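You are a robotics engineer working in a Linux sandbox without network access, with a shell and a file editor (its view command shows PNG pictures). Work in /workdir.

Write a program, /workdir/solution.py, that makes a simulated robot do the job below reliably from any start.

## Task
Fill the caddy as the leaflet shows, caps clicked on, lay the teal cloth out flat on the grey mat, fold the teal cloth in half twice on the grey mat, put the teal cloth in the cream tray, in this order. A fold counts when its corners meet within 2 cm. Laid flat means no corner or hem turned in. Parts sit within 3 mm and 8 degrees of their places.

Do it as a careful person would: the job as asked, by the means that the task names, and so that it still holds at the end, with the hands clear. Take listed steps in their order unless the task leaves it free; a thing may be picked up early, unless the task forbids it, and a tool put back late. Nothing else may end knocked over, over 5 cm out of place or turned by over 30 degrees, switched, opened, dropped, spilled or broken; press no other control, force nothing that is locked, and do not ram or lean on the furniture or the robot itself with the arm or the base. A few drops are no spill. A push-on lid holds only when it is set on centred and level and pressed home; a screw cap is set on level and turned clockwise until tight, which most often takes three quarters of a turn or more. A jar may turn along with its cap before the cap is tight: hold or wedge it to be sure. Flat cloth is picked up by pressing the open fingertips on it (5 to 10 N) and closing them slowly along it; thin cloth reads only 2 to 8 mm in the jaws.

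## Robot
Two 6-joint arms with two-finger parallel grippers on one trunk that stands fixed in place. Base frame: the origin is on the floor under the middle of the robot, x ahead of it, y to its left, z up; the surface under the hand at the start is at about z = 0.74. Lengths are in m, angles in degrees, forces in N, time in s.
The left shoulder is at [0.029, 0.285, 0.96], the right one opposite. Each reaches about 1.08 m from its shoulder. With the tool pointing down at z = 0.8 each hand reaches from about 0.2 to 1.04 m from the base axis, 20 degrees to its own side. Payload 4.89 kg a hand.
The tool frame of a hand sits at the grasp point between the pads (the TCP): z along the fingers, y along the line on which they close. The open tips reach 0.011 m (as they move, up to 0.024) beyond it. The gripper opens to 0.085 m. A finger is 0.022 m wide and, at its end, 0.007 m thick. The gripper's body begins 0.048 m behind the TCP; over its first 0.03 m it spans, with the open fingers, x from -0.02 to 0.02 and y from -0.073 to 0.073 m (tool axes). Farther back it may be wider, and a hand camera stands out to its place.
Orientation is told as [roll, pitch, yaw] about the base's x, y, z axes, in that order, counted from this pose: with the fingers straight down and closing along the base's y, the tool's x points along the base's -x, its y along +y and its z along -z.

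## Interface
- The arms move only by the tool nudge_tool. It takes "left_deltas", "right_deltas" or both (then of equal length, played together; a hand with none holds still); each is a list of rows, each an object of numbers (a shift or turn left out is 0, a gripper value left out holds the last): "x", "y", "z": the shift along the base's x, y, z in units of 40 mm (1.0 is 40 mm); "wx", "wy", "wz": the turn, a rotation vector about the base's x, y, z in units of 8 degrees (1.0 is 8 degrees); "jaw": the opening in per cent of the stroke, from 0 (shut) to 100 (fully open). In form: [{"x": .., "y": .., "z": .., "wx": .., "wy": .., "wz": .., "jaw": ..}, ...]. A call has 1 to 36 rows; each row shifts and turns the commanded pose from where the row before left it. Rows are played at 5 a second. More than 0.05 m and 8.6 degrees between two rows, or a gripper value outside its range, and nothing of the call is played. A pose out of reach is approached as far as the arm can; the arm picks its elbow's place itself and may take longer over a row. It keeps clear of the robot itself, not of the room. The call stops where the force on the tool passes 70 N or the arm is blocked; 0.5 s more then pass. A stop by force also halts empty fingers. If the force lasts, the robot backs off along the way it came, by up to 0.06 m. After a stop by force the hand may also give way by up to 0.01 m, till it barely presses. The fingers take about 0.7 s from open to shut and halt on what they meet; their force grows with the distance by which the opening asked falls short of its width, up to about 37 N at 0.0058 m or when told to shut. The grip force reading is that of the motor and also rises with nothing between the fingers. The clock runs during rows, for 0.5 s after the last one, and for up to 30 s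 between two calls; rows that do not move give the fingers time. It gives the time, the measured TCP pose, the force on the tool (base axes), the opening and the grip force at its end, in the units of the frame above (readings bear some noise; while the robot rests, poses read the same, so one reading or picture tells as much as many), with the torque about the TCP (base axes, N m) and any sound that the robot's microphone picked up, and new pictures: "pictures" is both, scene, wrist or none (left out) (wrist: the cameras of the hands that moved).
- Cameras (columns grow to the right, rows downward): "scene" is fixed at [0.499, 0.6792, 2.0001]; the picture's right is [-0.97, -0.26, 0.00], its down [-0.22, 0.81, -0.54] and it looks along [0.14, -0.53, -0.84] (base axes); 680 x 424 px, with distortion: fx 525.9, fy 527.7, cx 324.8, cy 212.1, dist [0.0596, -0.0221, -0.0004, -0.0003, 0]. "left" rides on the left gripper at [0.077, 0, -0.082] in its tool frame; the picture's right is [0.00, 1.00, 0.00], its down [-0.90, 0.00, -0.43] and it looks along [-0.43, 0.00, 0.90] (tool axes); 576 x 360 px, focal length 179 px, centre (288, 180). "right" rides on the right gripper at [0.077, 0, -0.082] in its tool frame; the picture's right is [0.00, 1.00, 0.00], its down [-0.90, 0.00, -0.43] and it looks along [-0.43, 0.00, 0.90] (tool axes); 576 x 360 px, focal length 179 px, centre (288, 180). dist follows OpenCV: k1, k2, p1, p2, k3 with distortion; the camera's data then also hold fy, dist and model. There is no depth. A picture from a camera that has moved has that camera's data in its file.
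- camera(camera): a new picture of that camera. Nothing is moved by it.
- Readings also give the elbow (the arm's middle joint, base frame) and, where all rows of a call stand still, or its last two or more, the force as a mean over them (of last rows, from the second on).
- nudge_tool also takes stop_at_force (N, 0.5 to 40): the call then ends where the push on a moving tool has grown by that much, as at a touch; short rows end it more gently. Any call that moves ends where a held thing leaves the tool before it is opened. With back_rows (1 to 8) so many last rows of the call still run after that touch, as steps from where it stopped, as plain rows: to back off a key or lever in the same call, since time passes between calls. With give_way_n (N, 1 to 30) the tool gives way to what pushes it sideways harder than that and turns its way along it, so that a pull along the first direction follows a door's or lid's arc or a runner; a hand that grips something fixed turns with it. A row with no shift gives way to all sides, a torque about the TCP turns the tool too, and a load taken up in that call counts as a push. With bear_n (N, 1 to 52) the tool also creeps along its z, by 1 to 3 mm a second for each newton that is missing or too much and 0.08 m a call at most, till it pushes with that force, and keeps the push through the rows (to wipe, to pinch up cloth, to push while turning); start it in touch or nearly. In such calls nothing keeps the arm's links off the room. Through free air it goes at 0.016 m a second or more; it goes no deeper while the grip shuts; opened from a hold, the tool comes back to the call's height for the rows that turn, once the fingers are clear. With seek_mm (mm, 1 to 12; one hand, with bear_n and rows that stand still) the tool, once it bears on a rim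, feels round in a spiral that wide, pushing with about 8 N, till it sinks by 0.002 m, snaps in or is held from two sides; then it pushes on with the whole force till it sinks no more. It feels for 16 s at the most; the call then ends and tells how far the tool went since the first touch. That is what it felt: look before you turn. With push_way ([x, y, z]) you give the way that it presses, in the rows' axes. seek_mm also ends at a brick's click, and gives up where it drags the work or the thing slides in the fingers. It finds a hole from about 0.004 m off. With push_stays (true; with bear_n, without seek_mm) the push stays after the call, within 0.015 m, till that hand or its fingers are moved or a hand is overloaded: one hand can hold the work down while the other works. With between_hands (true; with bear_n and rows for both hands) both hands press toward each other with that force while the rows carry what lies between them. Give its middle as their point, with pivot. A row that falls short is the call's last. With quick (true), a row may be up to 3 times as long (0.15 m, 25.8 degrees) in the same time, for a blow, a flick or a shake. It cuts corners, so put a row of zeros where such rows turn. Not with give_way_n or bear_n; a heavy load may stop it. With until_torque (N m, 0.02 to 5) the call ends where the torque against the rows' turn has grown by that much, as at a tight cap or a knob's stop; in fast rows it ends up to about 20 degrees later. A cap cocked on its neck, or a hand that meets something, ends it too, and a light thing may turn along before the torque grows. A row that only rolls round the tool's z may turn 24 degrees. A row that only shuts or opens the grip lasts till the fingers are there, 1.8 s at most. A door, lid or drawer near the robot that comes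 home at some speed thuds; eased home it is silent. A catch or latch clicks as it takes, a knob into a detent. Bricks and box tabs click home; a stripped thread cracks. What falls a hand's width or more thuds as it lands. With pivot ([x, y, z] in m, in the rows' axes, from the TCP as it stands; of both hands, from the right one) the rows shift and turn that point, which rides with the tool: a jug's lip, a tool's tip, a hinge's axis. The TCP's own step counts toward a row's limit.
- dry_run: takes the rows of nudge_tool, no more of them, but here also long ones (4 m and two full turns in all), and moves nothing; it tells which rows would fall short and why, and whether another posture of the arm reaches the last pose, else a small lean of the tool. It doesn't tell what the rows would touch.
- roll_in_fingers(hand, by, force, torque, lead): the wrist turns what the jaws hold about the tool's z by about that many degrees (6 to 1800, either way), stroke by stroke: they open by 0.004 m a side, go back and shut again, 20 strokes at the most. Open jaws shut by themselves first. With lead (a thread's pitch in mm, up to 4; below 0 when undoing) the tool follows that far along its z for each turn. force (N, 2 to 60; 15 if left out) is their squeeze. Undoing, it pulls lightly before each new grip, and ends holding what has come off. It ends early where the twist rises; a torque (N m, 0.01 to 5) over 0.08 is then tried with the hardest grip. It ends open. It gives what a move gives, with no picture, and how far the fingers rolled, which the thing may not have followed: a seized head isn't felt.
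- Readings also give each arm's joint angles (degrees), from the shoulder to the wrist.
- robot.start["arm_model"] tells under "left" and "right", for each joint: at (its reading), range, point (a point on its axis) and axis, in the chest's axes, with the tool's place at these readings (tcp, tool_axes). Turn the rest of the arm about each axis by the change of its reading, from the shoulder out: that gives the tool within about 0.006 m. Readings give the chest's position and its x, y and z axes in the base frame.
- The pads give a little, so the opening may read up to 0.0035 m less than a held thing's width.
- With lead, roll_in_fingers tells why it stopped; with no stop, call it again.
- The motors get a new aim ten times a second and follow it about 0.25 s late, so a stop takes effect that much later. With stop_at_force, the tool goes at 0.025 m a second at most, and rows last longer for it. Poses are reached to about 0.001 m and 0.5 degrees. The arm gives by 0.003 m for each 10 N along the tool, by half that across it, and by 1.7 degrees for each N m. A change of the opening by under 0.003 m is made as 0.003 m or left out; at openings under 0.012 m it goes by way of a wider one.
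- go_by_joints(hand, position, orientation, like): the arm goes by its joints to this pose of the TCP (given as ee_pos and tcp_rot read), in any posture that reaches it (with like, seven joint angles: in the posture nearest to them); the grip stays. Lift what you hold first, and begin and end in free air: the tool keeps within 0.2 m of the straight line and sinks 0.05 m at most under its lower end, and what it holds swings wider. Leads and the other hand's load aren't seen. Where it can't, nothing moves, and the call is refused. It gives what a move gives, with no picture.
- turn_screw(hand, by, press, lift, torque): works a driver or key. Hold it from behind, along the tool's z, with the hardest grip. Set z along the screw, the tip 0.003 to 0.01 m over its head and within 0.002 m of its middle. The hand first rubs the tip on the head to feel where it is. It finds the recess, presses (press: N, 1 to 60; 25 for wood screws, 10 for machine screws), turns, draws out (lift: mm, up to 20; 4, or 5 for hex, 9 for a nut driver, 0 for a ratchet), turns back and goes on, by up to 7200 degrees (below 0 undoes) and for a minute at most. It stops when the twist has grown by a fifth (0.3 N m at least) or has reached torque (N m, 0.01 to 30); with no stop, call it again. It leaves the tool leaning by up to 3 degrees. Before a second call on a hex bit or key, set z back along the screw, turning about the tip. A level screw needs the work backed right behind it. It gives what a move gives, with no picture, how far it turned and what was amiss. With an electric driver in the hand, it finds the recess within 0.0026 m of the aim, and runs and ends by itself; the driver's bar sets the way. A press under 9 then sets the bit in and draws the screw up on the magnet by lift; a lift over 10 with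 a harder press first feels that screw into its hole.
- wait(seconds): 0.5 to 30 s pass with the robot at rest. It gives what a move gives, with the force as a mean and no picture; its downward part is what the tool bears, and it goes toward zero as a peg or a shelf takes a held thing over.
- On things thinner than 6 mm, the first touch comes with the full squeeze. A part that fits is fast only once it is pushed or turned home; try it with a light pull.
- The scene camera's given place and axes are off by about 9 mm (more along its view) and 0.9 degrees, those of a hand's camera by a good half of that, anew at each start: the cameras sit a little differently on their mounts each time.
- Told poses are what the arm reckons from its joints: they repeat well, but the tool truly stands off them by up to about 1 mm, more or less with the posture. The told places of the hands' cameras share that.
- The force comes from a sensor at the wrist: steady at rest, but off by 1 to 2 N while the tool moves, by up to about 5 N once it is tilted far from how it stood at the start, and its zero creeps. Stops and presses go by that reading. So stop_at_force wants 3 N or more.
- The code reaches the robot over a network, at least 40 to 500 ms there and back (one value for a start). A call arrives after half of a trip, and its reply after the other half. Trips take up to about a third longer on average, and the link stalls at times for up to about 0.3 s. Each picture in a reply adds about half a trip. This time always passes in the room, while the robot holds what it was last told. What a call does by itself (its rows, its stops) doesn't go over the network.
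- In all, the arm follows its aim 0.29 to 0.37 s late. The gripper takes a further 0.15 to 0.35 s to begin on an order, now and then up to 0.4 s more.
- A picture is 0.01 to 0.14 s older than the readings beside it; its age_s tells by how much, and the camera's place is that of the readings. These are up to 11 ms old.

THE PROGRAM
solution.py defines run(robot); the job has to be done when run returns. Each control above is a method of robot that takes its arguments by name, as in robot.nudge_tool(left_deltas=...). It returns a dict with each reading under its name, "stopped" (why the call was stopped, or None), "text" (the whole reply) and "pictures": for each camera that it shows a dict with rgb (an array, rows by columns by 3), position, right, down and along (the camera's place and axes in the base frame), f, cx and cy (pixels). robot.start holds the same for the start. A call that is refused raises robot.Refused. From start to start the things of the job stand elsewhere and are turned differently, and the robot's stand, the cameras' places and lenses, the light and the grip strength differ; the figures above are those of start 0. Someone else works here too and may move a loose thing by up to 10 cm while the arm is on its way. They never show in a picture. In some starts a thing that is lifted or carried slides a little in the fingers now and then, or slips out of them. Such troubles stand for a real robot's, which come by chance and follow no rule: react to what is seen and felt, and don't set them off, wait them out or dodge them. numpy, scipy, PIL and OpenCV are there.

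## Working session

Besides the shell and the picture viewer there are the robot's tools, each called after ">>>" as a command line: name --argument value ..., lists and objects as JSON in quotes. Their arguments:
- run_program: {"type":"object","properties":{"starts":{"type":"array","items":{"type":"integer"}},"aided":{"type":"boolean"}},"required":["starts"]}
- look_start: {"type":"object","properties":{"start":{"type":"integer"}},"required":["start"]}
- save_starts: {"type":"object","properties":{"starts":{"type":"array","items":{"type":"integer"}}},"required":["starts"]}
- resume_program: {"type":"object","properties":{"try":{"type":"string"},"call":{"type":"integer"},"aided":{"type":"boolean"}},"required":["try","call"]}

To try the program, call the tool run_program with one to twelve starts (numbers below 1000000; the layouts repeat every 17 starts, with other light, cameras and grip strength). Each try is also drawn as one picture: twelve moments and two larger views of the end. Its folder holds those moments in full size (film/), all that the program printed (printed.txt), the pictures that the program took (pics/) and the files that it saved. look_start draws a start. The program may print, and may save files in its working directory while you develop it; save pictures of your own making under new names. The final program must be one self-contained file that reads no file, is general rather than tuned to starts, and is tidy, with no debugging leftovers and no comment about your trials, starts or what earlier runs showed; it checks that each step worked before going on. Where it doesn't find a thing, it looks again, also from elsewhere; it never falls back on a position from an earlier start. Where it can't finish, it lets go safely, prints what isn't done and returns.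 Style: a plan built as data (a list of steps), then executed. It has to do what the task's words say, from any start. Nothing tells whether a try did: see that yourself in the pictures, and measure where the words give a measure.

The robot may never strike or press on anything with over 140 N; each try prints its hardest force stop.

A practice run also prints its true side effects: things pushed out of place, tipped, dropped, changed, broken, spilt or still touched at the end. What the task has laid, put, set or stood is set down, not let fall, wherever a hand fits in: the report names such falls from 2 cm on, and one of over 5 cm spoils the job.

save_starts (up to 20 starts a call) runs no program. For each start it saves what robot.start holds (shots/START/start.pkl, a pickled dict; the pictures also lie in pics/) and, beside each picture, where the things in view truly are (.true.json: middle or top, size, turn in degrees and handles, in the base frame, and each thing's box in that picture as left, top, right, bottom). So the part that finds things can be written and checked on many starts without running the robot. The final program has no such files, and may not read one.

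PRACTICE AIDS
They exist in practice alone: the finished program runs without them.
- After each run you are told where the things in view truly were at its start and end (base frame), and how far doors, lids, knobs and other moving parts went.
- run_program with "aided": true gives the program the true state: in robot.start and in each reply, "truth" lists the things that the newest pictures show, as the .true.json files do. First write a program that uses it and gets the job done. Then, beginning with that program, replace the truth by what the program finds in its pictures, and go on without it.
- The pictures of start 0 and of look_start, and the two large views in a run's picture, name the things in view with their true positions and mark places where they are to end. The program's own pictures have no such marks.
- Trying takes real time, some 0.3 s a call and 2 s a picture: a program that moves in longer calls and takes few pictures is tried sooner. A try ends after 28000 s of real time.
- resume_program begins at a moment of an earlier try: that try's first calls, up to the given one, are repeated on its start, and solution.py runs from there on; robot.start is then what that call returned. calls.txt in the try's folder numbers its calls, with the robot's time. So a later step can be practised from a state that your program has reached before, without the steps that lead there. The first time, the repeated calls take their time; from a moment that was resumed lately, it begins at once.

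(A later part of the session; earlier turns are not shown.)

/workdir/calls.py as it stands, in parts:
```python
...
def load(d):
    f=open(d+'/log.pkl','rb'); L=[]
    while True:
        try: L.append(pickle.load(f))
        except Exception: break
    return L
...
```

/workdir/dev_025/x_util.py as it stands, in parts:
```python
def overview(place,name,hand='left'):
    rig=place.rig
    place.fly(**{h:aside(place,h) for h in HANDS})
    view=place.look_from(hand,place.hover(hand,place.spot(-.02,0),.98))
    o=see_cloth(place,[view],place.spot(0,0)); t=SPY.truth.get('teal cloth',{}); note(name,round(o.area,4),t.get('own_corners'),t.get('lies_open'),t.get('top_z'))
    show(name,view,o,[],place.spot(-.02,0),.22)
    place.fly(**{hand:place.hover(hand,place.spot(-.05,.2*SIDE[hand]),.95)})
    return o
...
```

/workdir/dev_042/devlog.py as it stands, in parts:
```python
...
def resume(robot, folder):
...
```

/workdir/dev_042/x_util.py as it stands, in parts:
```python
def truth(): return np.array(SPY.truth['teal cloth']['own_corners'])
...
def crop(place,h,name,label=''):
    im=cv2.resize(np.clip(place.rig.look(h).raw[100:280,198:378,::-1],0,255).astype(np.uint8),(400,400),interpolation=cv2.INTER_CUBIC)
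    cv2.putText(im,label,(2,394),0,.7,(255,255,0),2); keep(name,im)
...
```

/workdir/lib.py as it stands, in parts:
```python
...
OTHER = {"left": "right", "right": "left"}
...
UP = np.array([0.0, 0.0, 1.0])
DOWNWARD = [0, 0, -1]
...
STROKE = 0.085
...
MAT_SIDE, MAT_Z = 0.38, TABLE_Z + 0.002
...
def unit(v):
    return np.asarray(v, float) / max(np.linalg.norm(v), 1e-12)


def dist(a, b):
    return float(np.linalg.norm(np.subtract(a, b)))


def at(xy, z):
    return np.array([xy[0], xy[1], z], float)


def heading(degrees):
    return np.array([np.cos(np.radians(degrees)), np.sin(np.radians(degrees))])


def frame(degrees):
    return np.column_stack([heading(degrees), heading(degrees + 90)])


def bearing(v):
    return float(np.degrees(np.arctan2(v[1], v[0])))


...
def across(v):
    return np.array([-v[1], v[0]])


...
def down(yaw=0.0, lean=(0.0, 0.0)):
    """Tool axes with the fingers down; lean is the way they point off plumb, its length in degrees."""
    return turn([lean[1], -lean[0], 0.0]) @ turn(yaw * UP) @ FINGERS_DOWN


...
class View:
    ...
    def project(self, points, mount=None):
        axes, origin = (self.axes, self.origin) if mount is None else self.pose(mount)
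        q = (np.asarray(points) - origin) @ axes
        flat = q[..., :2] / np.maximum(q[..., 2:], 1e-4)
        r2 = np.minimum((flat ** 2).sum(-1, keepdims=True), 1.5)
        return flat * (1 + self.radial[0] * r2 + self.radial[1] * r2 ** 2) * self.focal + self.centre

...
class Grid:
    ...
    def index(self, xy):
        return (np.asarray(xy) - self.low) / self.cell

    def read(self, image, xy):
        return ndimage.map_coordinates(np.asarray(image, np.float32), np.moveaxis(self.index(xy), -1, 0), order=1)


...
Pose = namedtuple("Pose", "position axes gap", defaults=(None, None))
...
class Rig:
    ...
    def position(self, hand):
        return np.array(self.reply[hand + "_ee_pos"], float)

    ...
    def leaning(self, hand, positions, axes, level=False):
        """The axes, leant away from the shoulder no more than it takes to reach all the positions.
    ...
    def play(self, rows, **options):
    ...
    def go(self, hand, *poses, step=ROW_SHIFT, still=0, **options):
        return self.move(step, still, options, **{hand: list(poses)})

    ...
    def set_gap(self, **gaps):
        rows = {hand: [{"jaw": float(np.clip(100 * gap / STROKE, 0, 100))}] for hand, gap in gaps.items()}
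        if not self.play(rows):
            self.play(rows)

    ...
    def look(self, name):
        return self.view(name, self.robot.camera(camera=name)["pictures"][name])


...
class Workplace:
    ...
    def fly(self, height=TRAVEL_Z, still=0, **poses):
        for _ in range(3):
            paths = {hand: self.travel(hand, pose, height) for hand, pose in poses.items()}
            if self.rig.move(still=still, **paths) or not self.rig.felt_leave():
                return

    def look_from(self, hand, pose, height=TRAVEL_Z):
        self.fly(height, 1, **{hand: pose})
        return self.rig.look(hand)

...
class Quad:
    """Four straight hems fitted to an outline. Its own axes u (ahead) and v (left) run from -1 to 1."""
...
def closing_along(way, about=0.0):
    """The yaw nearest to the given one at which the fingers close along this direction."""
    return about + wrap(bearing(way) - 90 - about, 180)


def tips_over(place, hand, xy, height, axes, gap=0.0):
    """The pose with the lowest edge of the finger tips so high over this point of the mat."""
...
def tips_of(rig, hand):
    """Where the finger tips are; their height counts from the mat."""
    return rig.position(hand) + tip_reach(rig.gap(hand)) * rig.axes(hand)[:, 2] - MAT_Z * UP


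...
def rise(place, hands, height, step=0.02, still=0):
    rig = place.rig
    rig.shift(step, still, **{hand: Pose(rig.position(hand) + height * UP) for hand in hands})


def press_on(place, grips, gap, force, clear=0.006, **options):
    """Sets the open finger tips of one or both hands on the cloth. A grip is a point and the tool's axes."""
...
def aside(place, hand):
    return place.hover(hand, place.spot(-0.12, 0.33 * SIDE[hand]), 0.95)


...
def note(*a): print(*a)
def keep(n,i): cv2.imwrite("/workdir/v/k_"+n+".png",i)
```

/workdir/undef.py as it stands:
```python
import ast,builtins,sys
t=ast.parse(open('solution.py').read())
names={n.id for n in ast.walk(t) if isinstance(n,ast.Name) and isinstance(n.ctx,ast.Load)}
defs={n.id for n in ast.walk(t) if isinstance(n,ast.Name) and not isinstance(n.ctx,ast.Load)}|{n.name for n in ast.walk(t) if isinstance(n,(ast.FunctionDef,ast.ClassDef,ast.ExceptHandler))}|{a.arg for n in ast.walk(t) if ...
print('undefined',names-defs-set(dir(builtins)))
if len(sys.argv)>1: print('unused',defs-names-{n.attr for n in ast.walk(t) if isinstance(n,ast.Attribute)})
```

```bash
cd /workdir && cat dev/a_geom.py dev/b_view.py; cat t_sum.py sheet.py n.sh
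```

```text
"""Fills the cleaning caddy, then spreads the teal cloth, folds it twice and puts it in the tray."""
from collections import namedtuple

import cv2
import numpy as np
from scipy import ndimage, sparse
from scipy.optimize import least_squares
from scipy.sparse.csgraph import dijkstra
from scipy.spatial.transform import Rotation

HANDS = ("left", "right")
OTHER = {"left": "right", "right": "left"}
SIDE = {"left": 1.0, "right": -1.0}
UP = np.array([0.0, 0.0, 1.0])
DOWNWARD = [0, 0, -1]
FINGERS_DOWN = np.diag([-1.0, 1.0, -1.0])
STROKE = 0.085

TABLE_Z = 0.74
MAT_SIDE, MAT_Z = 0.38, TABLE_Z + 0.002


class Failed(Exception):
    """A step can't be finished."""


# ---------------------------------------------------------------- geometry

def unit(v):
    return np.asarray(v, float) / max(np.linalg.norm(v), 1e-12)


def dist(a, b):
    return float(np.linalg.norm(np.subtract(a, b)))


def at(xy, z):
    return np.array([xy[0], xy[1], z], float)


def heading(degrees):
    return np.array([np.cos(np.radians(degrees)), np.sin(np.radians(degrees))])


def frame(degrees):
    return np.column_stack([heading(degrees), heading(degrees + 90)])


def bearing(v):
    return float(np.degrees(np.arctan2(v[1], v[0])))


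def wrap(degrees, period=360.0):
    return (degrees + period / 2) % period - period / 2


def across(v):
    return np.array([-v[1], v[0]])


def turn(rotvec_degrees):
    return Rotation.from_rotvec(rotvec_degrees, degrees=True).as_matrix()


def rotvec(matrix):
    return Rotation.from_matrix(matrix).as_rotvec(degrees=True)


def down(yaw=0.0, lean=(0.0, 0.0)):
    """Tool axes with the fingers down; lean is the way they point off plumb, its length in degrees."""
    return turn([lean[1], -lean[0], 0.0]) @ turn(yaw * UP) @ FINGERS_DOWN


def tip_reach(gap):
    """How far the finger tips stand beyond the TCP at this opening."""
    link = 0.0572
    return 0.024 - link + np.sqrt(link ** 2 - (gap / 2 - 0.005) ** 2)


class ArmModel:
    """Kinematics of one arm, to tell beforehand which poses it reaches."""

    def __init__(self, model, chest_position, chest_axes):
        chest = np.array(chest_axes, float).T
        self.used = [i for i, axis in enumerate(model["axis"]) if np.any(axis)]
        self.zero = np.array(model["at"])[self.used]
        self.range = np.array(model["range"])[self.used]
        self.points = np.array(model["point"])[self.used] @ chest.T + chest_position
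        self.axes = np.array(model["axis"])[self.used] @ chest.T
        self.tcp = chest @ model["tcp"] + chest_position
        self.tool = chest @ np.array(model["tool_axes"]).T

    def forward(self, joints):
        rotation, shift, axes, points = np.eye(3), np.zeros(3), [], []
        for step, axis, point in zip(turn(self.axes * (joints - self.zero)[:, None]), self.axes, self.points):
            axes.append(rotation @ axis)
            points.append(rotation @ point + shift)
            shift = shift + rotation @ (point - step @ point)
            rotation = rotation @ step
        return rotation @ self.tcp + shift, rotation @ self.tool, np.array(axes), np.array(points)

    def solve(self, position, axes, joints):
        """Joint angles for the pose, near the given ones; None if it is out of easy reach."""
        for _ in range(40):
            tcp, tool, joint_axes, points = self.forward(joints)
            error = np.r_[position - tcp, 0.3 * np.radians(rotvec(axes @ tool.T))]
            if np.linalg.norm(error) < 3e-4:
                within = np.all((joints > self.range[:, 0] + 3) & (joints < self.range[:, 1] - 3))
                return joints if within and joints[2] > 16 and 20 < joints[4] < 160 else None
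            jacobian = np.vstack([np.cross(joint_axes, tcp - points).T, 0.3 * joint_axes.T])
            step = np.degrees(np.linalg.solve(jacobian.T @ jacobian + 1e-4 * np.eye(6), jacobian.T @ error))
            joints = joints + step * min(1.0, 20 / np.abs(step).max())
        return None


# ---------------------------------------------------------------- pictures

MAT_GREY = np.array([160.0, 162.0, 166.0])
# Hue, half its range, and the saturation from which it counts.
HUES = {"red": (0, 12, 0.5), "orange": (24, 12, 0.58), "yellow": (50, 15, 0.48), "green": (128, 32, 0.3),
        "teal": (183, 13, 0.26), "blue": (222, 20, 0.36), "purple": (278, 32, 0.3)}


def ramp(value, zero, one):
    return np.clip((value - zero) / (one - zero), 0, 1)


def disc(radius):
    y, x = np.mgrid[-int(radius):int(radius) + 1, -int(radius):int(radius) + 1]
    return (np.hypot(x, y) <= radius).astype(np.uint8)


class Camera:
    """What has been learnt of a camera: how it really sits on its mount, and its colour cast."""

    def __init__(self):
        self.mount = np.zeros(6)
        self.gain = np.ones(3)


class View:
    """One picture, with the means to go between its pixels and the base frame."""

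    def __init__(self, picture, camera, gap=None):
        self.raw = np.asarray(picture["rgb"], np.float32)
        self.camera = camera
        self.told_axes = Rotation.from_matrix(
            np.column_stack([picture["right"], picture["down"], picture["along"]])).as_matrix()
        self.told_origin = np.array(picture["position"], float)
        self.focal = np.array([picture["f"], picture.get("fy", picture["f"])])
        self.centre = np.array([picture["cx"], picture["cy"]]) - 0.5
        self.radial = np.asarray(picture.get("dist", np.zeros(5)))[:2]
        self.gap = gap
        self.clear = np.ones(self.raw.shape[:2], np.float32)
        self.refresh()

    def refresh(self):
        self.axes, self.origin = self.pose(self.camera.mount)
        self.rgb = self.raw * self.camera.gain.astype(np.float32)
        self.colours = {}
        if self.gap is not None:
            self.hide_gripper(self.gap)

    def pose(self, mount):
        return self.told_axes @ turn(mount[3:]), self.told_origin + self.told_axes @ mount[:3]

    def hide_gripper(self, gap):
        """Marks the pixels that a hand's own gripper may cover."""
        to_camera = np.array([[0.0, 1.0, 0.0], [-0.903, 0.0, -0.43], [-0.43, 0.0, 0.903]])
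        half, tip, mount = gap / 2, tip_reach(gap), self.camera.mount
        boxes = [((-0.022, 0.022), (-0.04, 0.04), (-0.075, -0.046))]
        for s in (-1, 1):
            boxes.append(((-0.011, 0.011), (s * half, s * (half + 0.007)), (tip - 0.04, tip - 0.003)))
            boxes.append(((-0.008, 0.008), (s * half, s * (half + 0.014)), (tip - 0.04, tip - 0.012)))
            boxes.append(((-0.014, 0.014), (s * 0.7 * half, s * (half + 0.028)), (-0.06, tip - 0.041)))
        covered = np.zeros(self.raw.shape[:2], np.uint8)
        for box in boxes:
            corners = np.array(np.meshgrid(*box)).reshape(3, -1).T
            q = ((corners - [0.077, 0.0, -0.082]) @ to_camera.T - mount[:3]) @ turn(mount[3:])
            pixels = q[:, :2] / q[:, 2:] * self.focal + self.centre
            cv2.fillConvexPoly(covered, cv2.convexHull(np.round(pixels).astype(np.int32)), 1)
        self.clear = 1 - cv2.dilate(covered, disc(3 if mount.any() else 18)).astype(np.float32)

    def colour(self, name):
        """How surely each pixel has this colour, from 0 to 1."""
        if name not in self.colours:
            hue, saturation, value = cv2.split(cv2.cvtColor(cv2.GaussianBlur(self.rgb, (0, 0), 0.5), cv2.COLOR_RGB2HSV))
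            if name == "pale":
                likeness = ramp(saturation, 0.26, 0.14) * ramp(value, 70, 100)
            elif name == "wood":
                likeness = ramp(np.abs(wrap(hue - 18)), 25, 15) * ramp(saturation, 0.18, 0.26) * ramp(value, 35, 55)
            elif name == "cream":
                likeness = ramp(np.abs(wrap(hue - 46)), 22, 14) * ramp(saturation, 0.04, 0.09) * ramp(value, 55, 85)
            elif name == "edge":
                likeness = ramp(cv2.morphologyEx(np.log(value * (1 - saturation) + 10), cv2.MORPH_GRADIENT, disc(1)), 0.04, 0.2)
            else:
                middle, width, least = HUES[name]
                likeness = (ramp(np.abs(wrap(hue - middle)), 1.3 * width, 0.7 * width)
                            * ramp(saturation, least - 0.09, least + 0.09) * ramp(saturation * value, 8, 20))
            self.colours[name] = likeness.astype(np.float32)
        return self.colours[name]

    def project(self, points, mount=None):
        axes, origin = (self.axes, self.origin) if mount is None else self.pose(mount)
        q = (np.asarray(points) - origin) @ axes
        flat = q[..., :2] / np.maximum(q[..., 2:], 1e-4)
        r2 = np.minimum((flat ** 2).sum(-1, keepdims=True), 1.5)
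        return flat * (1 + self.radial[0] * r2 + self.radial[1] * r2 ** 2) * self.focal + self.centre

    def rays(self, pixels, mount=None):
        axes = self.axes if mount is None else self.pose(mount)[0]
        flat = (np.asarray(pixels, float) - self.centre) / self.focal
        r2 = (flat ** 2).sum(-1, keepdims=True)
        flat = flat / (1 + self.radial[0] * r2 + self.radial[1] * r2 ** 2)
        return np.concatenate([flat, np.ones_like(r2)], -1) @ axes.T

    def on_plane(self, pixels, z, mount=None):
        origin = self.origin if mount is None else self.pose(mount)[1]
        rays = self.rays(pixels, mount)
        return (origin + rays * (z - origin[2]) / np.minimum(rays[..., 2:], -1e-6))[..., :2]

    def sample(self, pixels, image=None):
        """The image (the colours, if none is given) at these pixels; zero outside the picture."""
        image = self.rgb if image is None else image
        flat = np.clip(pixels, -9, 9999).reshape(-1, 2).astype(np.float32)
        padded = np.pad(flat, ((0, -len(flat) % 1024), (0, 0))).reshape(-1, 1024, 2)
        values = cv2.remap(image, padded, None, cv2.INTER_LINEAR)
        return values.reshape(-1, *image.shape[2:])[:len(flat)].reshape(pixels.shape[:-1] + image.shape[2:])

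    def sees(self, pixels):
        return self.sample(pixels, self.clear) > 0.99


class Grid:
    """A rectangle of the table as a raster: rows run along x, columns along y."""

    def __init__(self, low, high, cell):
        self.low, self.cell = np.array(low, float), cell
        self.xy = np.stack(np.meshgrid(np.arange(low[0], high[0], cell), np.arange(low[1], high[1], cell),
                                       indexing="ij"), -1)

    def pixels(self, view, z):
        return view.project(lifted(self.xy, z))

    def best(self, score):
        return self.xy[np.unravel_index(np.argmax(score), score.shape)].copy()

    def index(self, xy):
        return (np.asarray(xy) - self.low) / self.cell

    def read(self, image, xy):
        return ndimage.map_coordinates(np.asarray(image, np.float32), np.moveaxis(self.index(xy), -1, 0), order=1)


def lifted(xy, z):
    return np.concatenate([xy, np.broadcast_to(z, xy.shape[:-1])[..., None]], -1)


def square_outline(centre, yaw, side, count, margin):
    """Points along the four sides of a square, and the outward direction at each."""
    normals = np.repeat([heading(yaw + 90 * k) for k in range(4)], count, 0)
    along = np.tile(np.linspace(-1, 1, count) * (side / 2 - margin), 4)[:, None]
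    return centre + normals * side / 2 + along * normals[:, ::-1] * [-1, 1], normals


def square_search(grid, image, side, band):
    """Centre, yaw and contrast of the square that is highest in the image just inside its edge, against outside."""
    reach = int(0.75 * side / grid.cell) + int(band / grid.cell) + 1
    offsets = np.stack(np.mgrid[-reach:reach + 1, -reach:reach + 1], -1) * grid.cell
    found = []
    for yaw in np.arange(-45, 45, 3.0):
        edge = np.maximum(np.abs(offsets @ heading(yaw)), np.abs(offsets @ heading(yaw + 90))) - side / 2
        inside, outside = (edge < 0) & (edge > -band), (edge > 0) & (edge < band)
        kernel = (inside / inside.sum() - outside / outside.sum()).astype(np.float32)
        score = cv2.filter2D(image.astype(np.float32), -1, kernel, borderType=cv2.BORDER_CONSTANT)
        found.append((score.max(), yaw, grid.best(score)))
    contrast, yaw, centre = max(found, key=lambda f: f[0])
    return centre, yaw, contrast


def edge_pixels(view, image, points, normals, reach):
    """Where the image falls most steeply on the way outward through each point: pixels, and by how much it falls."""
    start = view.project(points)
    way = view.project(points + normals * 1e-3) - start
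    span = np.clip(np.linalg.norm(way, axis=-1, keepdims=True) * reach / 1e-3, 2.0, 25.0)
    way = way / np.maximum(np.linalg.norm(way, axis=-1, keepdims=True), 1e-9)
    pixels = start[:, None] + (np.linspace(-1, 1, 41) * span)[..., None] * way[:, None]
    fall = view.sample(pixels - 0.8 * way[:, None], image) - view.sample(pixels + 0.8 * way[:, None], image)
    top = fall.max(1, keepdims=True)
    peak = np.argmax(fall, 1)
    close = np.abs(np.arange(41) - peak[:, None]) * span / 20 < 1.8
    weight = np.clip(fall - 0.6 * top, 0, None) * close + 1e-9
    found = (pixels * weight[..., None]).sum(1) / weight.sum(1, keepdims=True)
    seen = view.sees(found - 3 * way) & view.sees(found + 3 * way) & (peak > 0) & (peak < 40)
    return found, np.where(seen, top[:, 0], 0.0), way


def warmth(rgb):
    return (rgb[..., 0] - rgb[..., 2]) / (rgb[..., 0] + rgb[..., 2] + 10)


Square = namedtuple("Square", "centre yaw")


def find_mat(views):
    """The grey mat, roughly: a square of its size that is paler and cooler than the wood around it."""
    grid = Grid((0.1, -0.9), (1.4, 0.9), 0.005)
    total, count = 0.0, 0.0
    for view in views:
        pixels = grid.pixels(view, MAT_Z)
        rgb, seen = view.sample(pixels), view.sees(pixels)
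        wood = np.clip((warmth(rgb) - 0.08) / 0.08, 0, 1)
        pale = np.clip((rgb.min(-1) - 90) / 30, 0, 1) * (1 - wood)
        total, count = total + (pale - wood) * seen, count + seen
    centre, yaw, contrast = square_search(grid, total / np.maximum(count, 1), MAT_SIDE, 0.025)
    return Square(centre, yaw) if contrast > 0.7 else None


def calibrate(camera, views, mat):
    """Fits the camera's mount and the mat's place to the mat's edges in several views; None if they don't agree."""
    values = np.r_[camera.mount, mat.centre, mat.yaw, MAT_SIDE]
    spread = np.r_[[0.006] * 3, [0.8] * 3]
    for reach, tolerance in ((0.03, 3.0), (0.012, 0.7), (0.004, 0.3), (0.003, 0.2)):
        points, normals = square_outline(values[6:8], values[8], values[9], 60, 0.025)
        sides, edges = np.repeat(np.arange(4), 60), []
        for view in views:
            found, fall, way = edge_pixels(view, view.rgb[..., 2].copy(), lifted(points, MAT_Z), lifted(normals, 0), reach)
            inner, outer = view.sample(found - 3 * way), view.sample(found + 3 * way)
            good = (fall > 20) & (warmth(outer) - warmth(inner) > 0.1) & (inner.min(1) > 90)
            size = np.linalg.norm(view.on_plane(found + way, MAT_Z) - view.on_plane(found, MAT_Z), axis=1)
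            edges.append((view, found[good], sides[good], size[good]))

        def misfit(v):
            outward = np.array([heading(v[8] + 90 * k) for k in range(4)])
            off = [(((view.on_plane(found, MAT_Z, v[:6]) - v[6:8]) * outward[side]).sum(1) - v[9] / 2) / size
                   for view, found, side, size in edges]
            return np.concatenate(off + [0.2 * v[:6] / spread, 0.2 * (v[6:8] - mat.centre) / 0.03,
                                         [0.2 * (v[9] - MAT_SIDE) / 0.001]])

        fit = least_squares(misfit, values, loss="cauchy", f_scale=tolerance, x_scale=np.r_[spread, 0.01, 0.01, 1, 0.01])
        values = fit.x
        camera.mount = values[:6]
        for view in views:
            view.refresh()
    seen = np.bincount(np.concatenate([side for _, _, side, _ in edges]), minlength=4)
    if np.sum(np.abs(fit.fun) < 0.4) < 80 * len(views) or seen.min() < 20:
        camera.mount = np.zeros(6)
        return None
    inside = lifted(square_outline(values[6:8], values[8], 0.6 * MAT_SIDE, 30, 0)[0], MAT_Z)
    greys = np.vstack([v.sample(v.project(inside), v.raw)[v.sees(v.project(inside))] for v in views])
    camera.gain = MAT_GREY / np.median(greys, 0)
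    for view in views:
        view.refresh()
    calibrate.fit = fit  #DEV
    return Square(values[6:8], values[8])


import re,glob,sys,numpy as np,itertools
def spread(line):
    c=np.array([[float(v) for v in m] for m in re.findall(r'\((-?\d+), (-?\d+), (?:np.float64\()?(-?[\d.]+)',line)])
    return int(max(np.linalg.norm(a-b) for a,b in itertools.combinations(c,2)))
for f in sorted(glob.glob(f'/workdir/runs/{sys.argv[1]}_*/log.txt')):
    out=[]; last=''; t0=0
    for l in open(f):
        if not l.startswith('# '): continue
        w=l.split(); k=w[2]
        if k=='DONE': out.append(f"[{w[3].replace('lay_','').replace('fold_','').replace('put_in_','')} #{w[1]} {float(w[4])-t0:.0f}s]"); t0=float(w[4])
        elif k=='TRUE':
            last=w[3]
            if last=='laid': out.append(w[5])
            if last=='heap': out.append('H')
            if last=='hem': out.append('h')
            if last=='trail': out.append('t')
            if last=='bare': out.append('b')
        elif k=='TAUTEN': out.append('T')
        elif k in('LOST','END','FAILED','SLIP'): out.append('!'+w[1]+' '+' '.join(w[3:])[:34]+'!')
        elif k=='ERR' and last in('fold2','tray'): out.append(f'{last[0]}{spread(l)}')
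    print(f.split('start')[1][:-8],' '.join(out))
import sys,glob,logs
import cv2,numpy as np
# sheet.py RUN pattern cols size [starts] : one row (or more) per start
n=int(sys.argv[1]); pat=sys.argv[2]; cols=int(sys.argv[3]); sz=int(sys.argv[4]); only=sys.argv[5:]
ims=[]; flow=pat.endswith('+'); pat=pat.rstrip('+')
for d in logs.runs(n):
    s=d.split('start')[-1]
    if only and s not in only: continue
    fs=sorted(f for p in pat.split(',') for f in glob.glob(d+'/[0-9][0-9][0-9][0-9]_'+p+'.png'))
    for f in fs:
        im=cv2.imread(f); k=sz/max(im.shape[:2]); im=cv2.resize(im,None,fx=k,fy=k,interpolation=cv2.INTER_AREA); t=np.zeros((sz,sz,3),np.uint8); t[:im.shape[0],:im.shape[1]]=im[:sz,:sz]
        cv2.putText(t,s+' '+f.split('/')[-1][:-4].lstrip('0'),(2,11),0,.4,(0,255,255)); ims.append(t)
    while len(ims)%cols and not flow: ims.append(np.zeros((sz,sz,3),np.uint8))
while len(ims)%cols: ims.append(np.zeros((sz,sz,3),np.uint8))
cv2.imwrite('v/a.png',np.vstack([np.hstack(ims[i:i+cols]) for i in range(0,len(ims),cols)]))
#!/bin/bash
# n.sh run start regex [width]
grep -E "^# [0-9]+ ($3)" runs/$1_start$2/log.txt | sed -E 's/np.float64//g; s/array//g; s/ +/ /g; s/\[ /[/g; s/([0-9]\.[0-9]{4})[0-9]+/\1/g; s/^# //' | cut -c1-${4:-170}
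```

```bash
cd /workdir && for s in 47 48 49 50 53 55 57 58; do echo == $s; grep -E "^# [0-9]+ (ERR|DONE (lay|fold|put))" runs/044_start$s/log.txt | sed -E 's/np.float64//g; s/[()]//g; s/, /,/g; s/^# //' | awk '{printf "%s | ", $0} /DONE/{print ""}' | cut -c1-520; done; python3 - <<'E'
import pickle
f=open('/workdir/runs/044_start57/log.pkl','rb'); t=None
while True:
    try: e=pickle.load(f)
    except Exception: break
    for x in e[2].get('truth',[]):
        if x['name']=='teal cloth': t=x
print(t)
E
head -30 dev/x_f1.py
```

```text
== 47
502 DONE lay_flat 931.3 | 
518 ERR [-11,-150,34.0,-2,144,32.0,0,141,26.0,12,-135,41.0] | 522 DONE fold_once 971.7 | 
525 ERR [6,-152,2.0,0,143,14.0,1,142,15.0,-7,-133,26.0] | 533 ERR [7,-150,2.0,4,145,13.0,-2,140,8.0,-10,-136,26.0] | 544 ERR [7,-150,3.0,5,144,13.0,0,138,9.0,-12,-132,27.0] | 557 ERR [5,10,25.0,-19,-1,28.0,-17,-2,35.0,32,-7,45.0] | 564 ERR [7,9,6.0,5,2,1.0,-5,0,1.0,-8,-12,30.0] | 564 DONE fold_again 1044.8 | 
571 ERR [7,9,6.0,5,2,1.0,-5,0,1.0,-8,-12,30.0] | 580 ERR [7,9,6.0,6,4,1.0,-5,1,1.0,-9,-14,29.0] | 591 ERR [7,7,11.0,6,3,4.0,0,5,3.0,-14,-13,32.0] | 592 DONE put_in_tray 1093.8 | 
== 48
379 DONE lay_flat 665.3 | 
395 ERR [-2,153,33.0,-16,-143,28.0,-5,-143,25.0,22,134,44.0] | 399 DONE fold_once 704.0 | 
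402 ERR [5,150,1.0,0,-146,1.0,3,-145,7.0,-9,140,22.0] | 410 ERR [5,148,1.0,2,-148,1.0,-2,-140,10.0,-6,141,24.0] | 420 ERR [5,148,1.0,4,-148,1.0,0,-139,9.0,-9,138,24.0] | 430 ERR [6,149,1.0,4,-148,1.0,0,-138,9.0,-10,137,23.0] | 440 ERR [6,148,1.0,4,-148,1.0,0,-136,9.0,-10,136,23.0] | 453 ERR [10,-16,27.0,-12,-3,26.0,-21,5,36.0,23,13,41.0] | 460 ERR [6,-17,1.0,5,6,2.0,-6,5,1.0,-5,7,26.0] | 460 DONE fold_again 805.7 | 
467 ERR [6,-17,1.0,5,6,2.0,-6,5,1.0,-5,7,26.0] | 476 ERR [9,-16,1.0,8,5,1.0,-4,2,1.0,-13,9,25.0] | 487 ERR [11,-15,4.0,11,-3,3.0,-2,-4,3.0,-20,21,26.0] | 488 DONE put_in_tray 860.3 | 
== 49
405 DONE lay_flat 722.3 | 
421 ERR [-2,-151,24.0,4,-141,27.0,3,146,28.0,-5,146,26.0] | 425 DONE fold_once 761.4 | 
428 ERR [3,-150,2.0,-2,-143,11.0,-1,146,11.0,0,148,2.0] | 436 ERR [5,-150,2.0,-3,-144,11.0,-5,147,11.0,3,148,2.0] | 446 ERR [5,-151,2.0,-3,-141,11.0,-5,145,11.0,3,147,2.0] | 457 ERR [5,-151,2.0,-3,-141,11.0,-5,145,11.0,3,147,2.0] | 467 ERR [5,-151,2.0,-3,-141,11.0,-5,145,11.0,3,147,2.0] | 477 ERR [5,-151,2.0,-3,-141,11.0,-5,145,11.0,3,147,2.0] | 487 ERR [5,-151,2.0,-3,-141,11.0,-5,145,11.0,3,147,2.0] | 500 ERR [-16,-14,24.0,-19,4,37.0,21,10,31.0,15,0,25.0] | 507 ERR [1,-12,1.0,-6,4,1.0,1,8,14.0,5,1,5.0] | 507 DONE 
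514 ERR [1,-12,1.0,-6,4,1.0,1,8,14.0,5,1,5.0] | 523 ERR [3,-11,1.0,-4,5,1.0,-5,5,14.0,7,1,5.0] | 534 ERR [5,-7,14.0,0,8,3.0,-16,-1,17.0,10,1,10.0] | 535 DONE put_in_tray 956.0 | 
== 50
438 DONE lay_flat 815.5 | 
454 ERR [-2,-152,27.0,-4,139,26.0,3,154,43.0,3,-140,26.0] | 458 DONE fold_once 856.7 | 
461 ERR [-4,-153,1.0,12,140,3.0,-5,154,2.0,-3,-141,6.0] | 469 ERR [0,-146,1.0,4,148,2.0,2,145,3.0,-6,-147,5.0] | 479 ERR [-1,-145,1.0,4,148,2.0,3,143,3.0,-7,-146,5.0] | 492 ERR [14,3,31.0,-19,-10,27.0,-20,3,43.0,24,3,46.0] | 499 ERR [4,5,1.0,10,-10,1.0,-10,2,2.0,-3,3,8.0] | 499 DONE fold_again 928.8 | 
506 ERR [4,5,1.0,10,-10,1.0,-10,2,2.0,-3,3,8.0] | 515 ERR [5,5,1.0,10,-10,1.0,-11,3,2.0,-3,2,7.0] | 525 ERR [6,5,4.0,10,-10,3.0,-6,4,5.0,-9,1,12.0] | 526 DONE put_in_tray 977.8 | 
== 53
372 DONE lay_flat 738.9 | 
388 ERR [-4,149,35.0,2,148,36.0,2,-148,25.0,0,-149,29.0] | 392 DONE fold_once 781.0 | 
395 ERR [-2,149,4.0,0,148,5.0,2,-148,2.0,1,-149,1.0] | 403 ERR [4,147,4.0,-3,150,4.0,-3,-147,3.0,2,-150,1.0] | 413 ERR [3,147,5.0,-5,148,4.0,-1,-145,3.0,4,-150,2.0] | 423 ERR [3,147,5.0,-9,145,4.0,-1,-142,3.0,6,-150,3.0] | 433 ERR [4,147,5.0,-11,143,4.0,-1,-139,3.0,7,-151,3.0] | 443 ERR [4,146,5.0,-10,149,4.0,4,-143,3.0,3,-152,2.0] | 456 ERR [1,-6,26.0,15,6,33.0,-7,0,37.0,-8,0,25.0] | 463 ERR [3,-9,4.0,3,3,6.0,-10,3,1.0,5,4,1.0] | 463 DONE fold_again 922.0 | 
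470 ERR [3,-9,4.0,3,3,6.0,-10,3,1.0,5,4,1.0] | 479 ERR [5,-9,3.0,-1,1,5.0,-10,4,1.0,5,4,1.0] | 490 ERR [3,-8,7.0,-6,4,8.0,-5,2,3.0,7,3,3.0] | 491 DONE put_in_tray 982.9 | 
== 55
348 DONE lay_flat 679.5 | 
364 ERR [0,-149,30.0,3,-146,32.0,2,148,25.0,-4,148,24.0] | 368 DONE fold_once 724.3 | 
371 ERR [2,-150,2.0,1,-148,3.0,-1,149,7.0,-1,149,1.0] | 380 ERR [3,-149,2.0,-1,-147,3.0,-2,148,9.0,0,149,1.0] | 391 ERR [3,-150,2.0,-1,-145,3.0,-2,146,8.0,0,149,1.0] | 401 ERR [3,-150,2.0,-1,-144,3.0,-2,145,8.0,0,149,1.0] | 411 ERR [3,-150,2.0,-3,-142,3.0,-2,143,8.0,2,149,1.0] | 421 ERR [4,-150,2.0,-3,-141,3.0,-2,142,8.0,1,149,1.0] | 432 ERR [4,-150,2.0,-4,-141,3.0,-1,142,8.0,2,149,1.0] | 443 ERR [3,-150,2.0,-4,-141,3.0,-2,142,8.0,2,149,1.0] | 533 DONE lay_flat 1062.0 | 
549 ERR [-6,-150,29.0,0,146,25.0,9,150,23.0,-3,-146,31.0] | 553 DONE fold_once 1111.3 | 
556 ERR [1,-150,1.0,-2,147,2.0,0,150,4.0,1,-147,3.0] | 564 ERR [4,-149,1.0,-1,148,2.0,-4,148,6.0,1,-147,3.0] | 574 ERR [3,-149,1.0,-1,148,2.0,-3,146,5.0,1,-145,3.0] | 587 ERR [7,10,26.0,-2,-8,26.0,-15,-12,39.0,11,9,38.0] | 594 ERR [6,12,1.0,5,-14,1.0,-10,-9,1.0,-1,11,3.0] | 594 DONE fold_again 1193.7 | 
601 ERR [6,12,1.0,5,-14,1.0,-10,-9,1.0,-1,11,3.0] | 610 ERR [4,10,1.0,7,-12,1.0,-8,-8,1.0,-3,10,3.0] | 
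== 57
438 DONE lay_flat 752.3 | 
454 ERR [2,145,27.0,6,-146,38.0,4,-145,39.0,-12,146,25.0] | 458 DONE fold_once 785.4 | 
461 ERR [-2,146,11.0,2,-146,7.0,0,-148,6.0,0,147,6.0] | 469 ERR [-6,145,9.0,-1,-146,6.0,4,-147,7.0,4,148,6.0] | 477 ERR [-4,147,11.0,1,-144,6.0,2,-149,5.0,1,146,7.0] | 487 ERR [-4,144,9.0,1,-142,7.0,2,-149,6.0,1,147,6.0] | 497 ERR [-3,144,9.0,1,-142,7.0,1,-149,6.0,2,147,6.0] | 510 ERR [-21,-5,40.0,8,7,45.0,14,-2,29.0,-2,0,28.0] | 517 ERR [-7,-9,1.0,-7,10,10.0,7,4,16.0,7,-5,1.0] | 517 DONE fold_again 879.9 | 
524 ERR [-7,-9,1.0,-7,10,10.0,7,4,16.0,7,-5,1.0] | 533 ERR [-6,-8,1.0,-9,9,10.0,7,4,16.0,8,-5,1.0] | 543 ERR [-6,-30,3.0,-18,22,7.0,9,11,15.0,14,-3,4.0] | 544 DONE put_in_tray 926.5 | 
== 58
362 DONE lay_flat 637.5 | 
378 ERR [2,-148,26.0,-10,-145,29.0,1,151,33.0,8,141,37.0] | 382 DONE fold_once 678.9 | 
385 ERR [5,-149,6.0,2,-145,3.0,1,152,4.0,-8,142,16.0] | 393 ERR [1,-145,6.0,5,-148,3.0,3,150,5.0,-9,143,19.0] | 403 ERR [2,-142,6.0,5,-148,3.0,3,150,5.0,-10,140,19.0] | 416 ERR [-21,2,32.0,-17,-5,25.0,17,-4,25.0,20,7,40.0] | 423 ERR [-5,3,1.0,2,-4,1.0,7,-7,10.0,-4,7,21.0] | 423 DONE fold_again 750.6 | 
430 ERR [-5,3,1.0,2,-4,1.0,7,-7,10.0,-4,7,21.0] | 439 ERR [-5,3,1.0,4,-3,1.0,9,-6,10.0,-8,7,22.0] | 450 ERR [2,-2,3.0,5,-5,4.0,8,-3,12.0,-15,11,23.0] | 451 DONE put_in_tray 806.2 | 
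{'name': 'teal cloth', 'centre': [0.968, 0.343, 0.753], 'corners': [[0.888, 0.286, 0.757], [1.019, 0.253, 0.757], [1.048, 0.392, 0.745], [0.927, 0.425, 0.767]], 'top_z': 0.775, 'own_corners': [[0.981, 0.274, 0.745], [1.034, 0.278, 0.749], [1.019, 0.253, 0.757], [1.005, 0.25, 0.746]], 'lies_open': 0.25}
def run(robot):
    place=resume(robot,'008_start7'); rig=place.rig
    c=cloth_truth(place)[:,:2]
    rig.move(**{h:place.travel(h,place.hover(h,place.spot(-.05,.2*SIDE[h]),.92)) for h in HANDS})
    side=unit(c[1]-c[2]); out=-across(side); ang=bearing(out)
    mid=(c[1]+c[2])/2-out*.137; w=.25
    pinch2(place,{h:mid+side*w/2*SIDE[h] for h in HANDS},{h:ang-90*SIDE[h] for h in HANDS},.04)
    rig.move(.02,**pair(place,mid,ang,w,.17),still=2)
    ang=50; way=heading(ang); end=place.spot(0,0)-way*.065
    rig.move(.02,**pair(place,end+way*.16,ang,w,.165),still=2)
    rig.move(.015,**pair(place,end+way*.015,ang,w,.03,tilt=20)); rig.move(.01,**pair(place,end,ang,w,.008,tilt=30),still=1)
    rig.set_gap(left=.025,right=.025)
    rig.move(.015,**{h:Pose(rig.position(h)-.06*rig.axes(h)[:,2]) for h in HANDS})
    o=overview(place,'fold')
    mid,a,b,ang=rect(o); note(mid,a,b,ang); side=heading(ang+90); S=25
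    spots={'left':mid+side*(edge_at(o,mid,side)-.004-.011*np.cos(np.radians(S))),'right':mid-side*(edge_at(o,mid,-side)-.018)}
    w=dist(*spots.values()); mid=sum(spots.values())/2
    rig.move(**{h:place.travel(h,place.hover(h,mid+side*.15*SIDE[h],.92,ang-90*SIDE[h])) for h in HANDS})
    pinch2(place,spots,{h:ang-90*SIDE[h] for h in HANDS},.046,8,{h:-side*SIDE[h]*S for h in HANDS})
    handpics(place,'pin')
    rig.move(.02,**pair(place,mid,ang,w,.17,S),still=2); scenepic(place,'hang')
    ang=0; way=heading(ang); end=place.spot(0,0)-way*.1
    rig.move(.02,**pair(place,end+way*.16,ang,w,.16,S),still=2)
    rig.move(.015,**pair(place,end+way*.015,ang,w,.03,S)); rig.move(.01,**pair(place,end,ang,w,.012,S),still=1)
    rig.set_gap(left=.03,right=.03)
    rig.move(.015,**{h:Pose(rig.position(h)-.06*rig.axes(h)[:,2]) for h in HANDS})
    overview(place,'fold')
```

```bash
cd /workdir && cp -r dev dev_044 && cat > dev/x_d1.py <<'E'
def corner_state(place,name):
    place.rig.look('scene'); c=truth()
    note('STATE',name,np.round((c[:,2]-MAT_Z)*1000).astype(int),[int(1000*dist(c[i,:2],c[j,:2])) for i,j in ((0,1),(1,2),(2,3),(3,0),(0,2),(1,3))])
    return c
def closeup(place,h,xy,name,yaw=0,z=.8,lean=(0,0),back=.0):
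    ax=down(yaw,lean)
    v=place.look_from(h,Pose(at(xy+back*heading(yaw),z),place.rig.leaning(h,at(xy,z),ax),STROKE),.84)
    u,w=v.project(at(xy,MAT_Z)).astype(int); r=60
    im=np.clip(v.raw[max(w-r,0):w+r,max(u-r,0):u+r,::-1],0,255).astype(np.uint8)
    keep(name,cv2.resize(im,(400,400),interpolation=cv2.INTER_CUBIC))
def run(robot):
    place=resume(robot,'044_start48'); rig=place.rig
    quad=Quad(overview(place),place.mat.yaw); c=corner_state(place,'start')
    k=int(np.argmax(c[:,2])); q=min(quad.corners,key=lambda p:dist(p,c[k,:2])); out=unit(q-quad.centre)
    h='left' if (q-quad.centre)[1]>0 else 'right'
    note('corner',k,q,c[k],h)
    place.fly(**{OTHER[h]:aside(place,OTHER[h])})
    yaw=closing_along(out)
    closeup(place,h,q-.02*out,'cu',yaw,.79,back=-.03); closeup(place,h,q-.02*out,'cu',bearing(out),.79,back=.03)
    for gap,shut in ((.046,.03),(.046,.02),(.046,.013),(.046,.005),(.046,0.0)):
        mid=q-(.008+gap/2)*out
        p=tips_over(place,h,mid-.03*out,.004,down(yaw),gap)
        place.fly(.82,**{h:Pose(p.position+.03*UP,p.axes,gap)})
        rig.go(h,p,tips_over(place,h,mid,.004,down(yaw),gap),step=.01,still=1)
        rig.play({h:[{}]*5},bear_n=6,push_way=DOWNWARD); crop(place,h,'cu','pressed')
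        rows=[{"jaw":float(100*g/STROKE)} for g in np.linspace(gap,max(shut,.013),5)[1:]]
        rig.play({h:rows},bear_n=6,push_way=DOWNWARD)
        if shut<.013: rig.set_gap(**{h:shut})
        crop(place,h,'cu',f'shut {shut}'); corner_state(place,f'held{shut}')
        rig.play({h:[{"jaw":float(100*g/STROKE)} for g in np.linspace(.013,gap,5)]+[{}]},bear_n=6,push_way=DOWNWARD)
        rise(place,[h],.04)
        closeup(place,h,q-.02*out,'cu',yaw,.79,back=-.03)
        corner_state(place,f'after{shut}')
E
./mk.sh dev/x_util.py dev/x_d1.py && python3 undef.py
```

```text
undefined set()
```

>>> resume_program --try "044_start48" --call 379 --aided true

```text
start 48: the program ran to its end; ended at 766 s after 72 calls; force stops 0; side effects: none; picture: runs/045_start48/film.png
truly, at the start (base frame, m): screen spray bottle middle [0.678, -0.398, 0.782], turned -91.0 degrees; alcohol bottle middle [0.641, -0.214, 0.777], turned 58.0 degrees; lens polish bottle middle [0.582, -0.369, 0.773], turned 125.0 degrees; swab tube middle [0.714, -0.17, 0.767], turned 81.0 degrees; air blower middle [0.655, -0.486, 0.781], turned -39.0 degrees; lens brush middle [0.665, -0.164, 0.775], turned 32.0 degrees; cleaning putty pot middle [0.524, -0.178, 0.761], turned -19.0 degrees; blue bottle cap middle [0.711, -0.317, 0.75], turned 133.0 degrees; red bottle cap middle [0.551, -0.25, 0.75], turned -120.0 degrees; green bottle cap middle [0.581, -0.182, 0.75], turned 171.0 degrees; teal cloth middle [0.605, 0.377, 0.768], its own corners [[0.522, 0.433, 0.754], [0.607, 0.398, 0.741], [0.68, 0.398, 0.741], [0.551, 0.402, 0.77]], 18% lying open; grey mat top [0.733, 0.065, 0.742], turned -90.0 degrees; cream tray top [0.879, 0.39, 0.744], turned -88.0 degrees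; cleaning caddy middle [0.816, -0.275, 0.75], turned -90.0 degrees
truly, at the end (base frame, m): screen spray bottle middle [0.844, -0.215, 0.786], turned -90.0 degrees; alcohol bottle middle [0.844, -0.275, 0.781], turned 27.0 degrees; lens polish bottle middle [0.844, -0.335, 0.777], turned 125.0 degrees; swab tube middle [0.787, -0.193, 0.772], turned 76.0 degrees; air blower middle [0.787, -0.247, 0.786], turned -40.0 degrees; lens brush middle [0.786, -0.301, 0.779], turned 32.0 degrees; cleaning putty pot middle [0.788, -0.353, 0.766], turned -19.0 degrees; blue bottle cap middle [0.844, -0.215, 0.827], turned 134.0 degrees; red bottle cap middle [0.844, -0.275, 0.817], turned -102.0 degrees; green bottle cap middle [0.844, -0.335, 0.809], turned 164.0 degrees; teal cloth middle [0.777, 0.128, 0.745], its own corners [[0.64, 0.275, 0.741], [0.633, -0.009, 0.743], [0.889, -0.021, 0.747], [0.888, 0.241, 0.755]], 87% lying open; grey mat top [0.733, 0.065, 0.742], turned -90.0 degrees; cream tray top [0.879, 0.39, 0.744], turned -88.0 degrees; cream tray middle [0.879, 0.39, 0.751], turned -88.0 degrees; cleaning caddy middle [0.816, -0.275, 0.75], turned -90.0 degrees
real 135
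```

```bash
cd /workdir; ./n.sh 045 48 'STATE|corner'; python3 sheet.py 45 'cu+' 6 260
```

```text
5 STATE start [1 1 5 20] [293, 296, 283, 280, 415, 399]
5 corner 3 [0.8635 0.2101] [0.852 0.203 0.762] left
17 STATE held0.03 [1 1 6 16] [293, 290, 286, 280, 409, 403]
22 STATE after0.03 [1 1 7 14] [293, 288, 284, 278, 408, 399]
29 STATE held0.02 [1 1 6 20] [291, 273, 269, 254, 401, 367]
34 STATE after0.02 [1 1 6 17] [291, 271, 279, 254, 400, 374]
41 STATE held0.013 [1 1 6 18] [290, 270, 271, 252, 397, 368]
46 STATE after0.013 [1 1 6 18] [290, 270, 274, 259, 397, 375]
54 STATE held0.005 [0 1 5 17] [286, 261, 270, 249, 391, 362]
59 STATE after0.005 [0 1 5 17] [287, 261, 269, 251, 392, 363]
67 STATE held0.0 [-1 1 6 17] [284, 256, 259, 244, 386, 350]
72 STATE after0.0 [-1 1 5 13] [284, 256, 262, 250, 386, 357]
```

View /workdir/v/a.png

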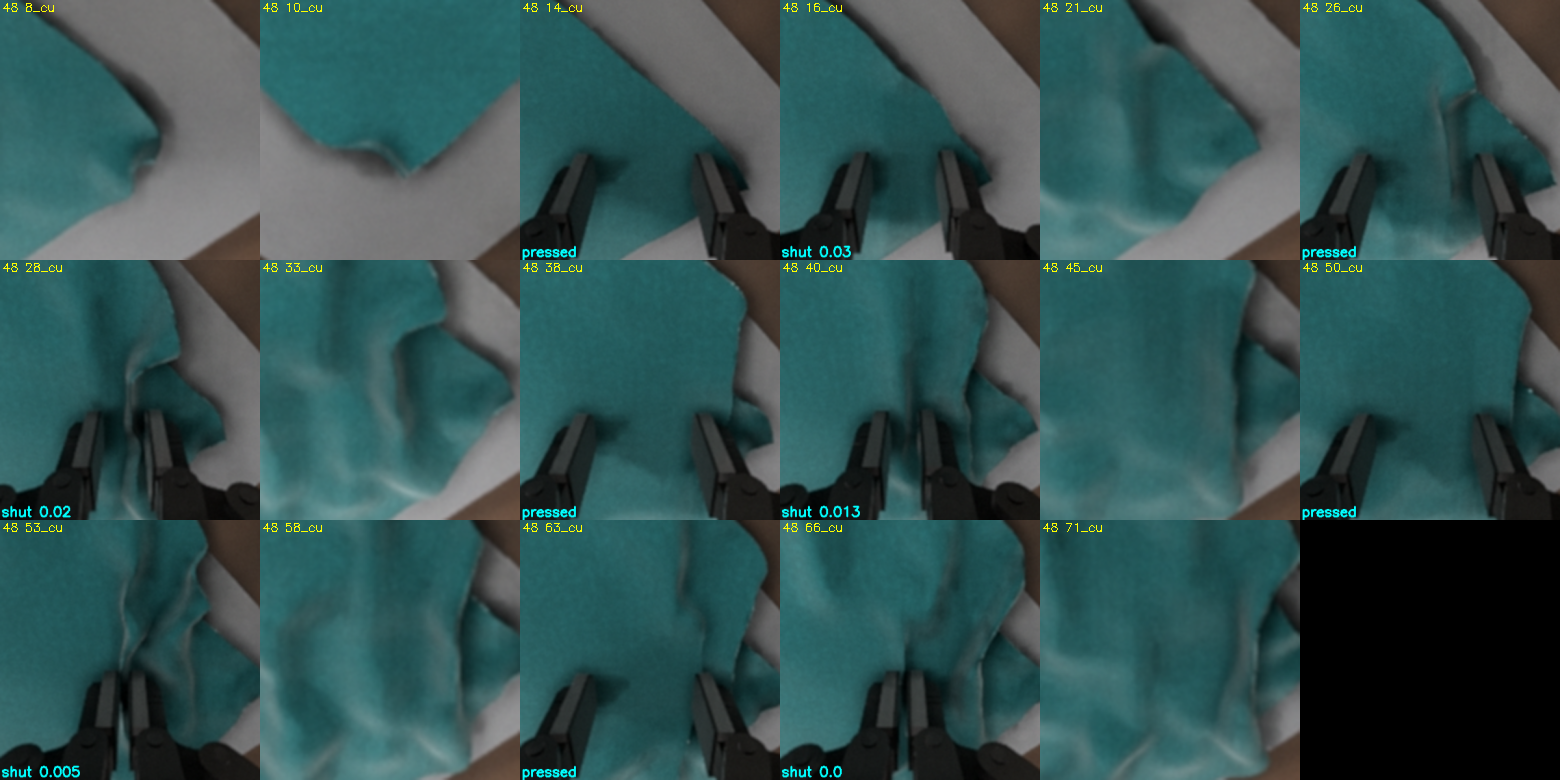

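```bash
cd /workdir && python3 - <<'E'
s=open('dev/x_d1.py').read()
head=s[:s.index('def run(robot):')]
open('dev/x_util.py','a').write(head)
open('dev/x_d1.py','w').write('''
def run(robot):
    place=resume(robot,'044_start48'); rig=place.rig
    quad=Quad(overview(place),place.mat.yaw); c=corner_state(place,'start')
    k=int(np.argmax(c[:,2])); q=min(quad.corners,key=lambda p:dist(p,c[k,:2])); out=unit(q-quad.centre)
    h='left' if (q-quad.centre)[1]>0 else 'right'; o=OTHER[h]
    note('corner',k,q,c[k],h)
    yaw=closing_along(out)
    place.fly(**{h:aside(place,h)})
    press_on(place,{o:(quad.centre-.03*out,down(closing_along(across(out))))},.06,8,push_stays=True)
    def rel(name):
        c=corner_state(place,name); note('REL',np.round(1000*(c[k,:2]-q)@frame(bearing(out))),np.round(1000*(tips_of(rig,h)[:2]-q)@frame(bearing(out))),rig.gap(h),round(1000*tips_of(rig,h)[2],1))
    for gap,shut in ((.04,.04),(.04,.02),(.04,0.0),(.05,0.0)):
        mid=q-(.007+gap/2)*out
        p=tips_over(place,h,mid-.03*out,.004,down(yaw),gap)
        place.fly(.82,**{h:Pose(p.position+.03*UP,p.axes,gap)})
        rig.go(h,p,tips_over(place,h,mid,.004,down(yaw),gap),step=.008,still=1)
        rig.play({h:[{}]*5},bear_n=7,push_way=DOWNWARD); crop(place,h,'cu','pressed'); rel('pressed')
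        if shut<gap:
            rows=[{"jaw":float(100*g/STROKE)} for g in np.linspace(gap,max(shut,.013),5)[1:]]
            rig.play({h:rows},bear_n=7,push_way=DOWNWARD)
            if shut<.013: rig.set_gap(**{h:shut})
            crop(place,h,'cu',f'shut {shut}'); rel(f'held{shut}')
            rig.play({h:[{"jaw":float(100*g/STROKE)} for g in np.linspace(.013,gap,5)]+[{}]},bear_n=7,push_way=DOWNWARD)
            rig.go(h,Pose(rig.position(h)+at(.015*out,0)),step=.005,bear_n=4,push_way=DOWNWARD)
        rise(place,[h],.04)
        closeup(place,h,q-.02*out,'cu',yaw,.79,back=-.03)
        rel(f'after{shut}')
''')
E
./mk.sh dev/x_util.py dev/x_d1.py && python3 undef.py
```

```text
undefined set()
```

>>> resume_program --try "044_start48" --call 379 --aided true

```text
start 48: the program ran to its end; ended at 762 s after 62 calls; force stops 0; side effects: sc cloth is still touched; picture: runs/046_start48/film.png
truly, at the start (base frame, m): screen spray bottle middle [0.678, -0.398, 0.782], turned -91.0 degrees; alcohol bottle middle [0.641, -0.214, 0.777], turned 58.0 degrees; lens polish bottle middle [0.582, -0.369, 0.773], turned 125.0 degrees; swab tube middle [0.714, -0.17, 0.767], turned 81.0 degrees; air blower middle [0.655, -0.486, 0.781], turned -39.0 degrees; lens brush middle [0.665, -0.164, 0.775], turned 32.0 degrees; cleaning putty pot middle [0.524, -0.178, 0.761], turned -19.0 degrees; blue bottle cap middle [0.711, -0.317, 0.75], turned 133.0 degrees; red bottle cap middle [0.551, -0.25, 0.75], turned -120.0 degrees; green bottle cap middle [0.581, -0.182, 0.75], turned 171.0 degrees; teal cloth middle [0.605, 0.377, 0.768], its own corners [[0.522, 0.433, 0.754], [0.607, 0.398, 0.741], [0.68, 0.398, 0.741], [0.551, 0.402,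 0.77]], 18% lying open; grey mat top [0.733, 0.065, 0.742], turned -90.0 degrees; cream tray top [0.879, 0.39, 0.744], turned -88.0 degrees; cleaning caddy middle [0.816, -0.275, 0.75], turned -90.0 degrees
truly, at the end (base frame, m): screen spray bottle middle [0.844, -0.215, 0.786], turned -90.0 degrees; alcohol bottle middle [0.844, -0.275, 0.781], turned 27.0 degrees; lens polish bottle middle [0.844, -0.335, 0.777], turned 125.0 degrees; swab tube middle [0.787, -0.193, 0.772], turned 76.0 degrees; air blower middle [0.787, -0.247, 0.786], turned -40.0 degrees; lens brush middle [0.786, -0.301, 0.779], turned 32.0 degrees; cleaning putty pot middle [0.788, -0.353, 0.766], turned -19.0 degrees; blue bottle cap middle [0.844, -0.215, 0.827], turned 134.0 degrees; red bottle cap middle [0.844, -0.275, 0.817], turned -102.0 degrees; green bottle cap middle [0.844, -0.335, 0.809], turned 164.0 degrees; teal cloth middle [0.718, 0.068, 0.743], its own corners [[0.582, 0.22, 0.743], [0.567, -0.076, 0.743], [0.862, -0.075, 0.748], [0.867, 0.21, 0.75]], 96% lying open; grey mat top [0.733, 0.065, 0.742], turned -90.0 degrees; cream tray top [0.879, 0.39, 0.744], turned -88.0 degrees; cream tray middle [0.879, 0.39, 0.751], turned -88.0 degrees; cleaning caddy middle [0.816, -0.275, 0.75], turned -90.0 degrees; leaflet middle [1.071, -0.177, 0.873], turned -93.0 degrees
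real 158
```

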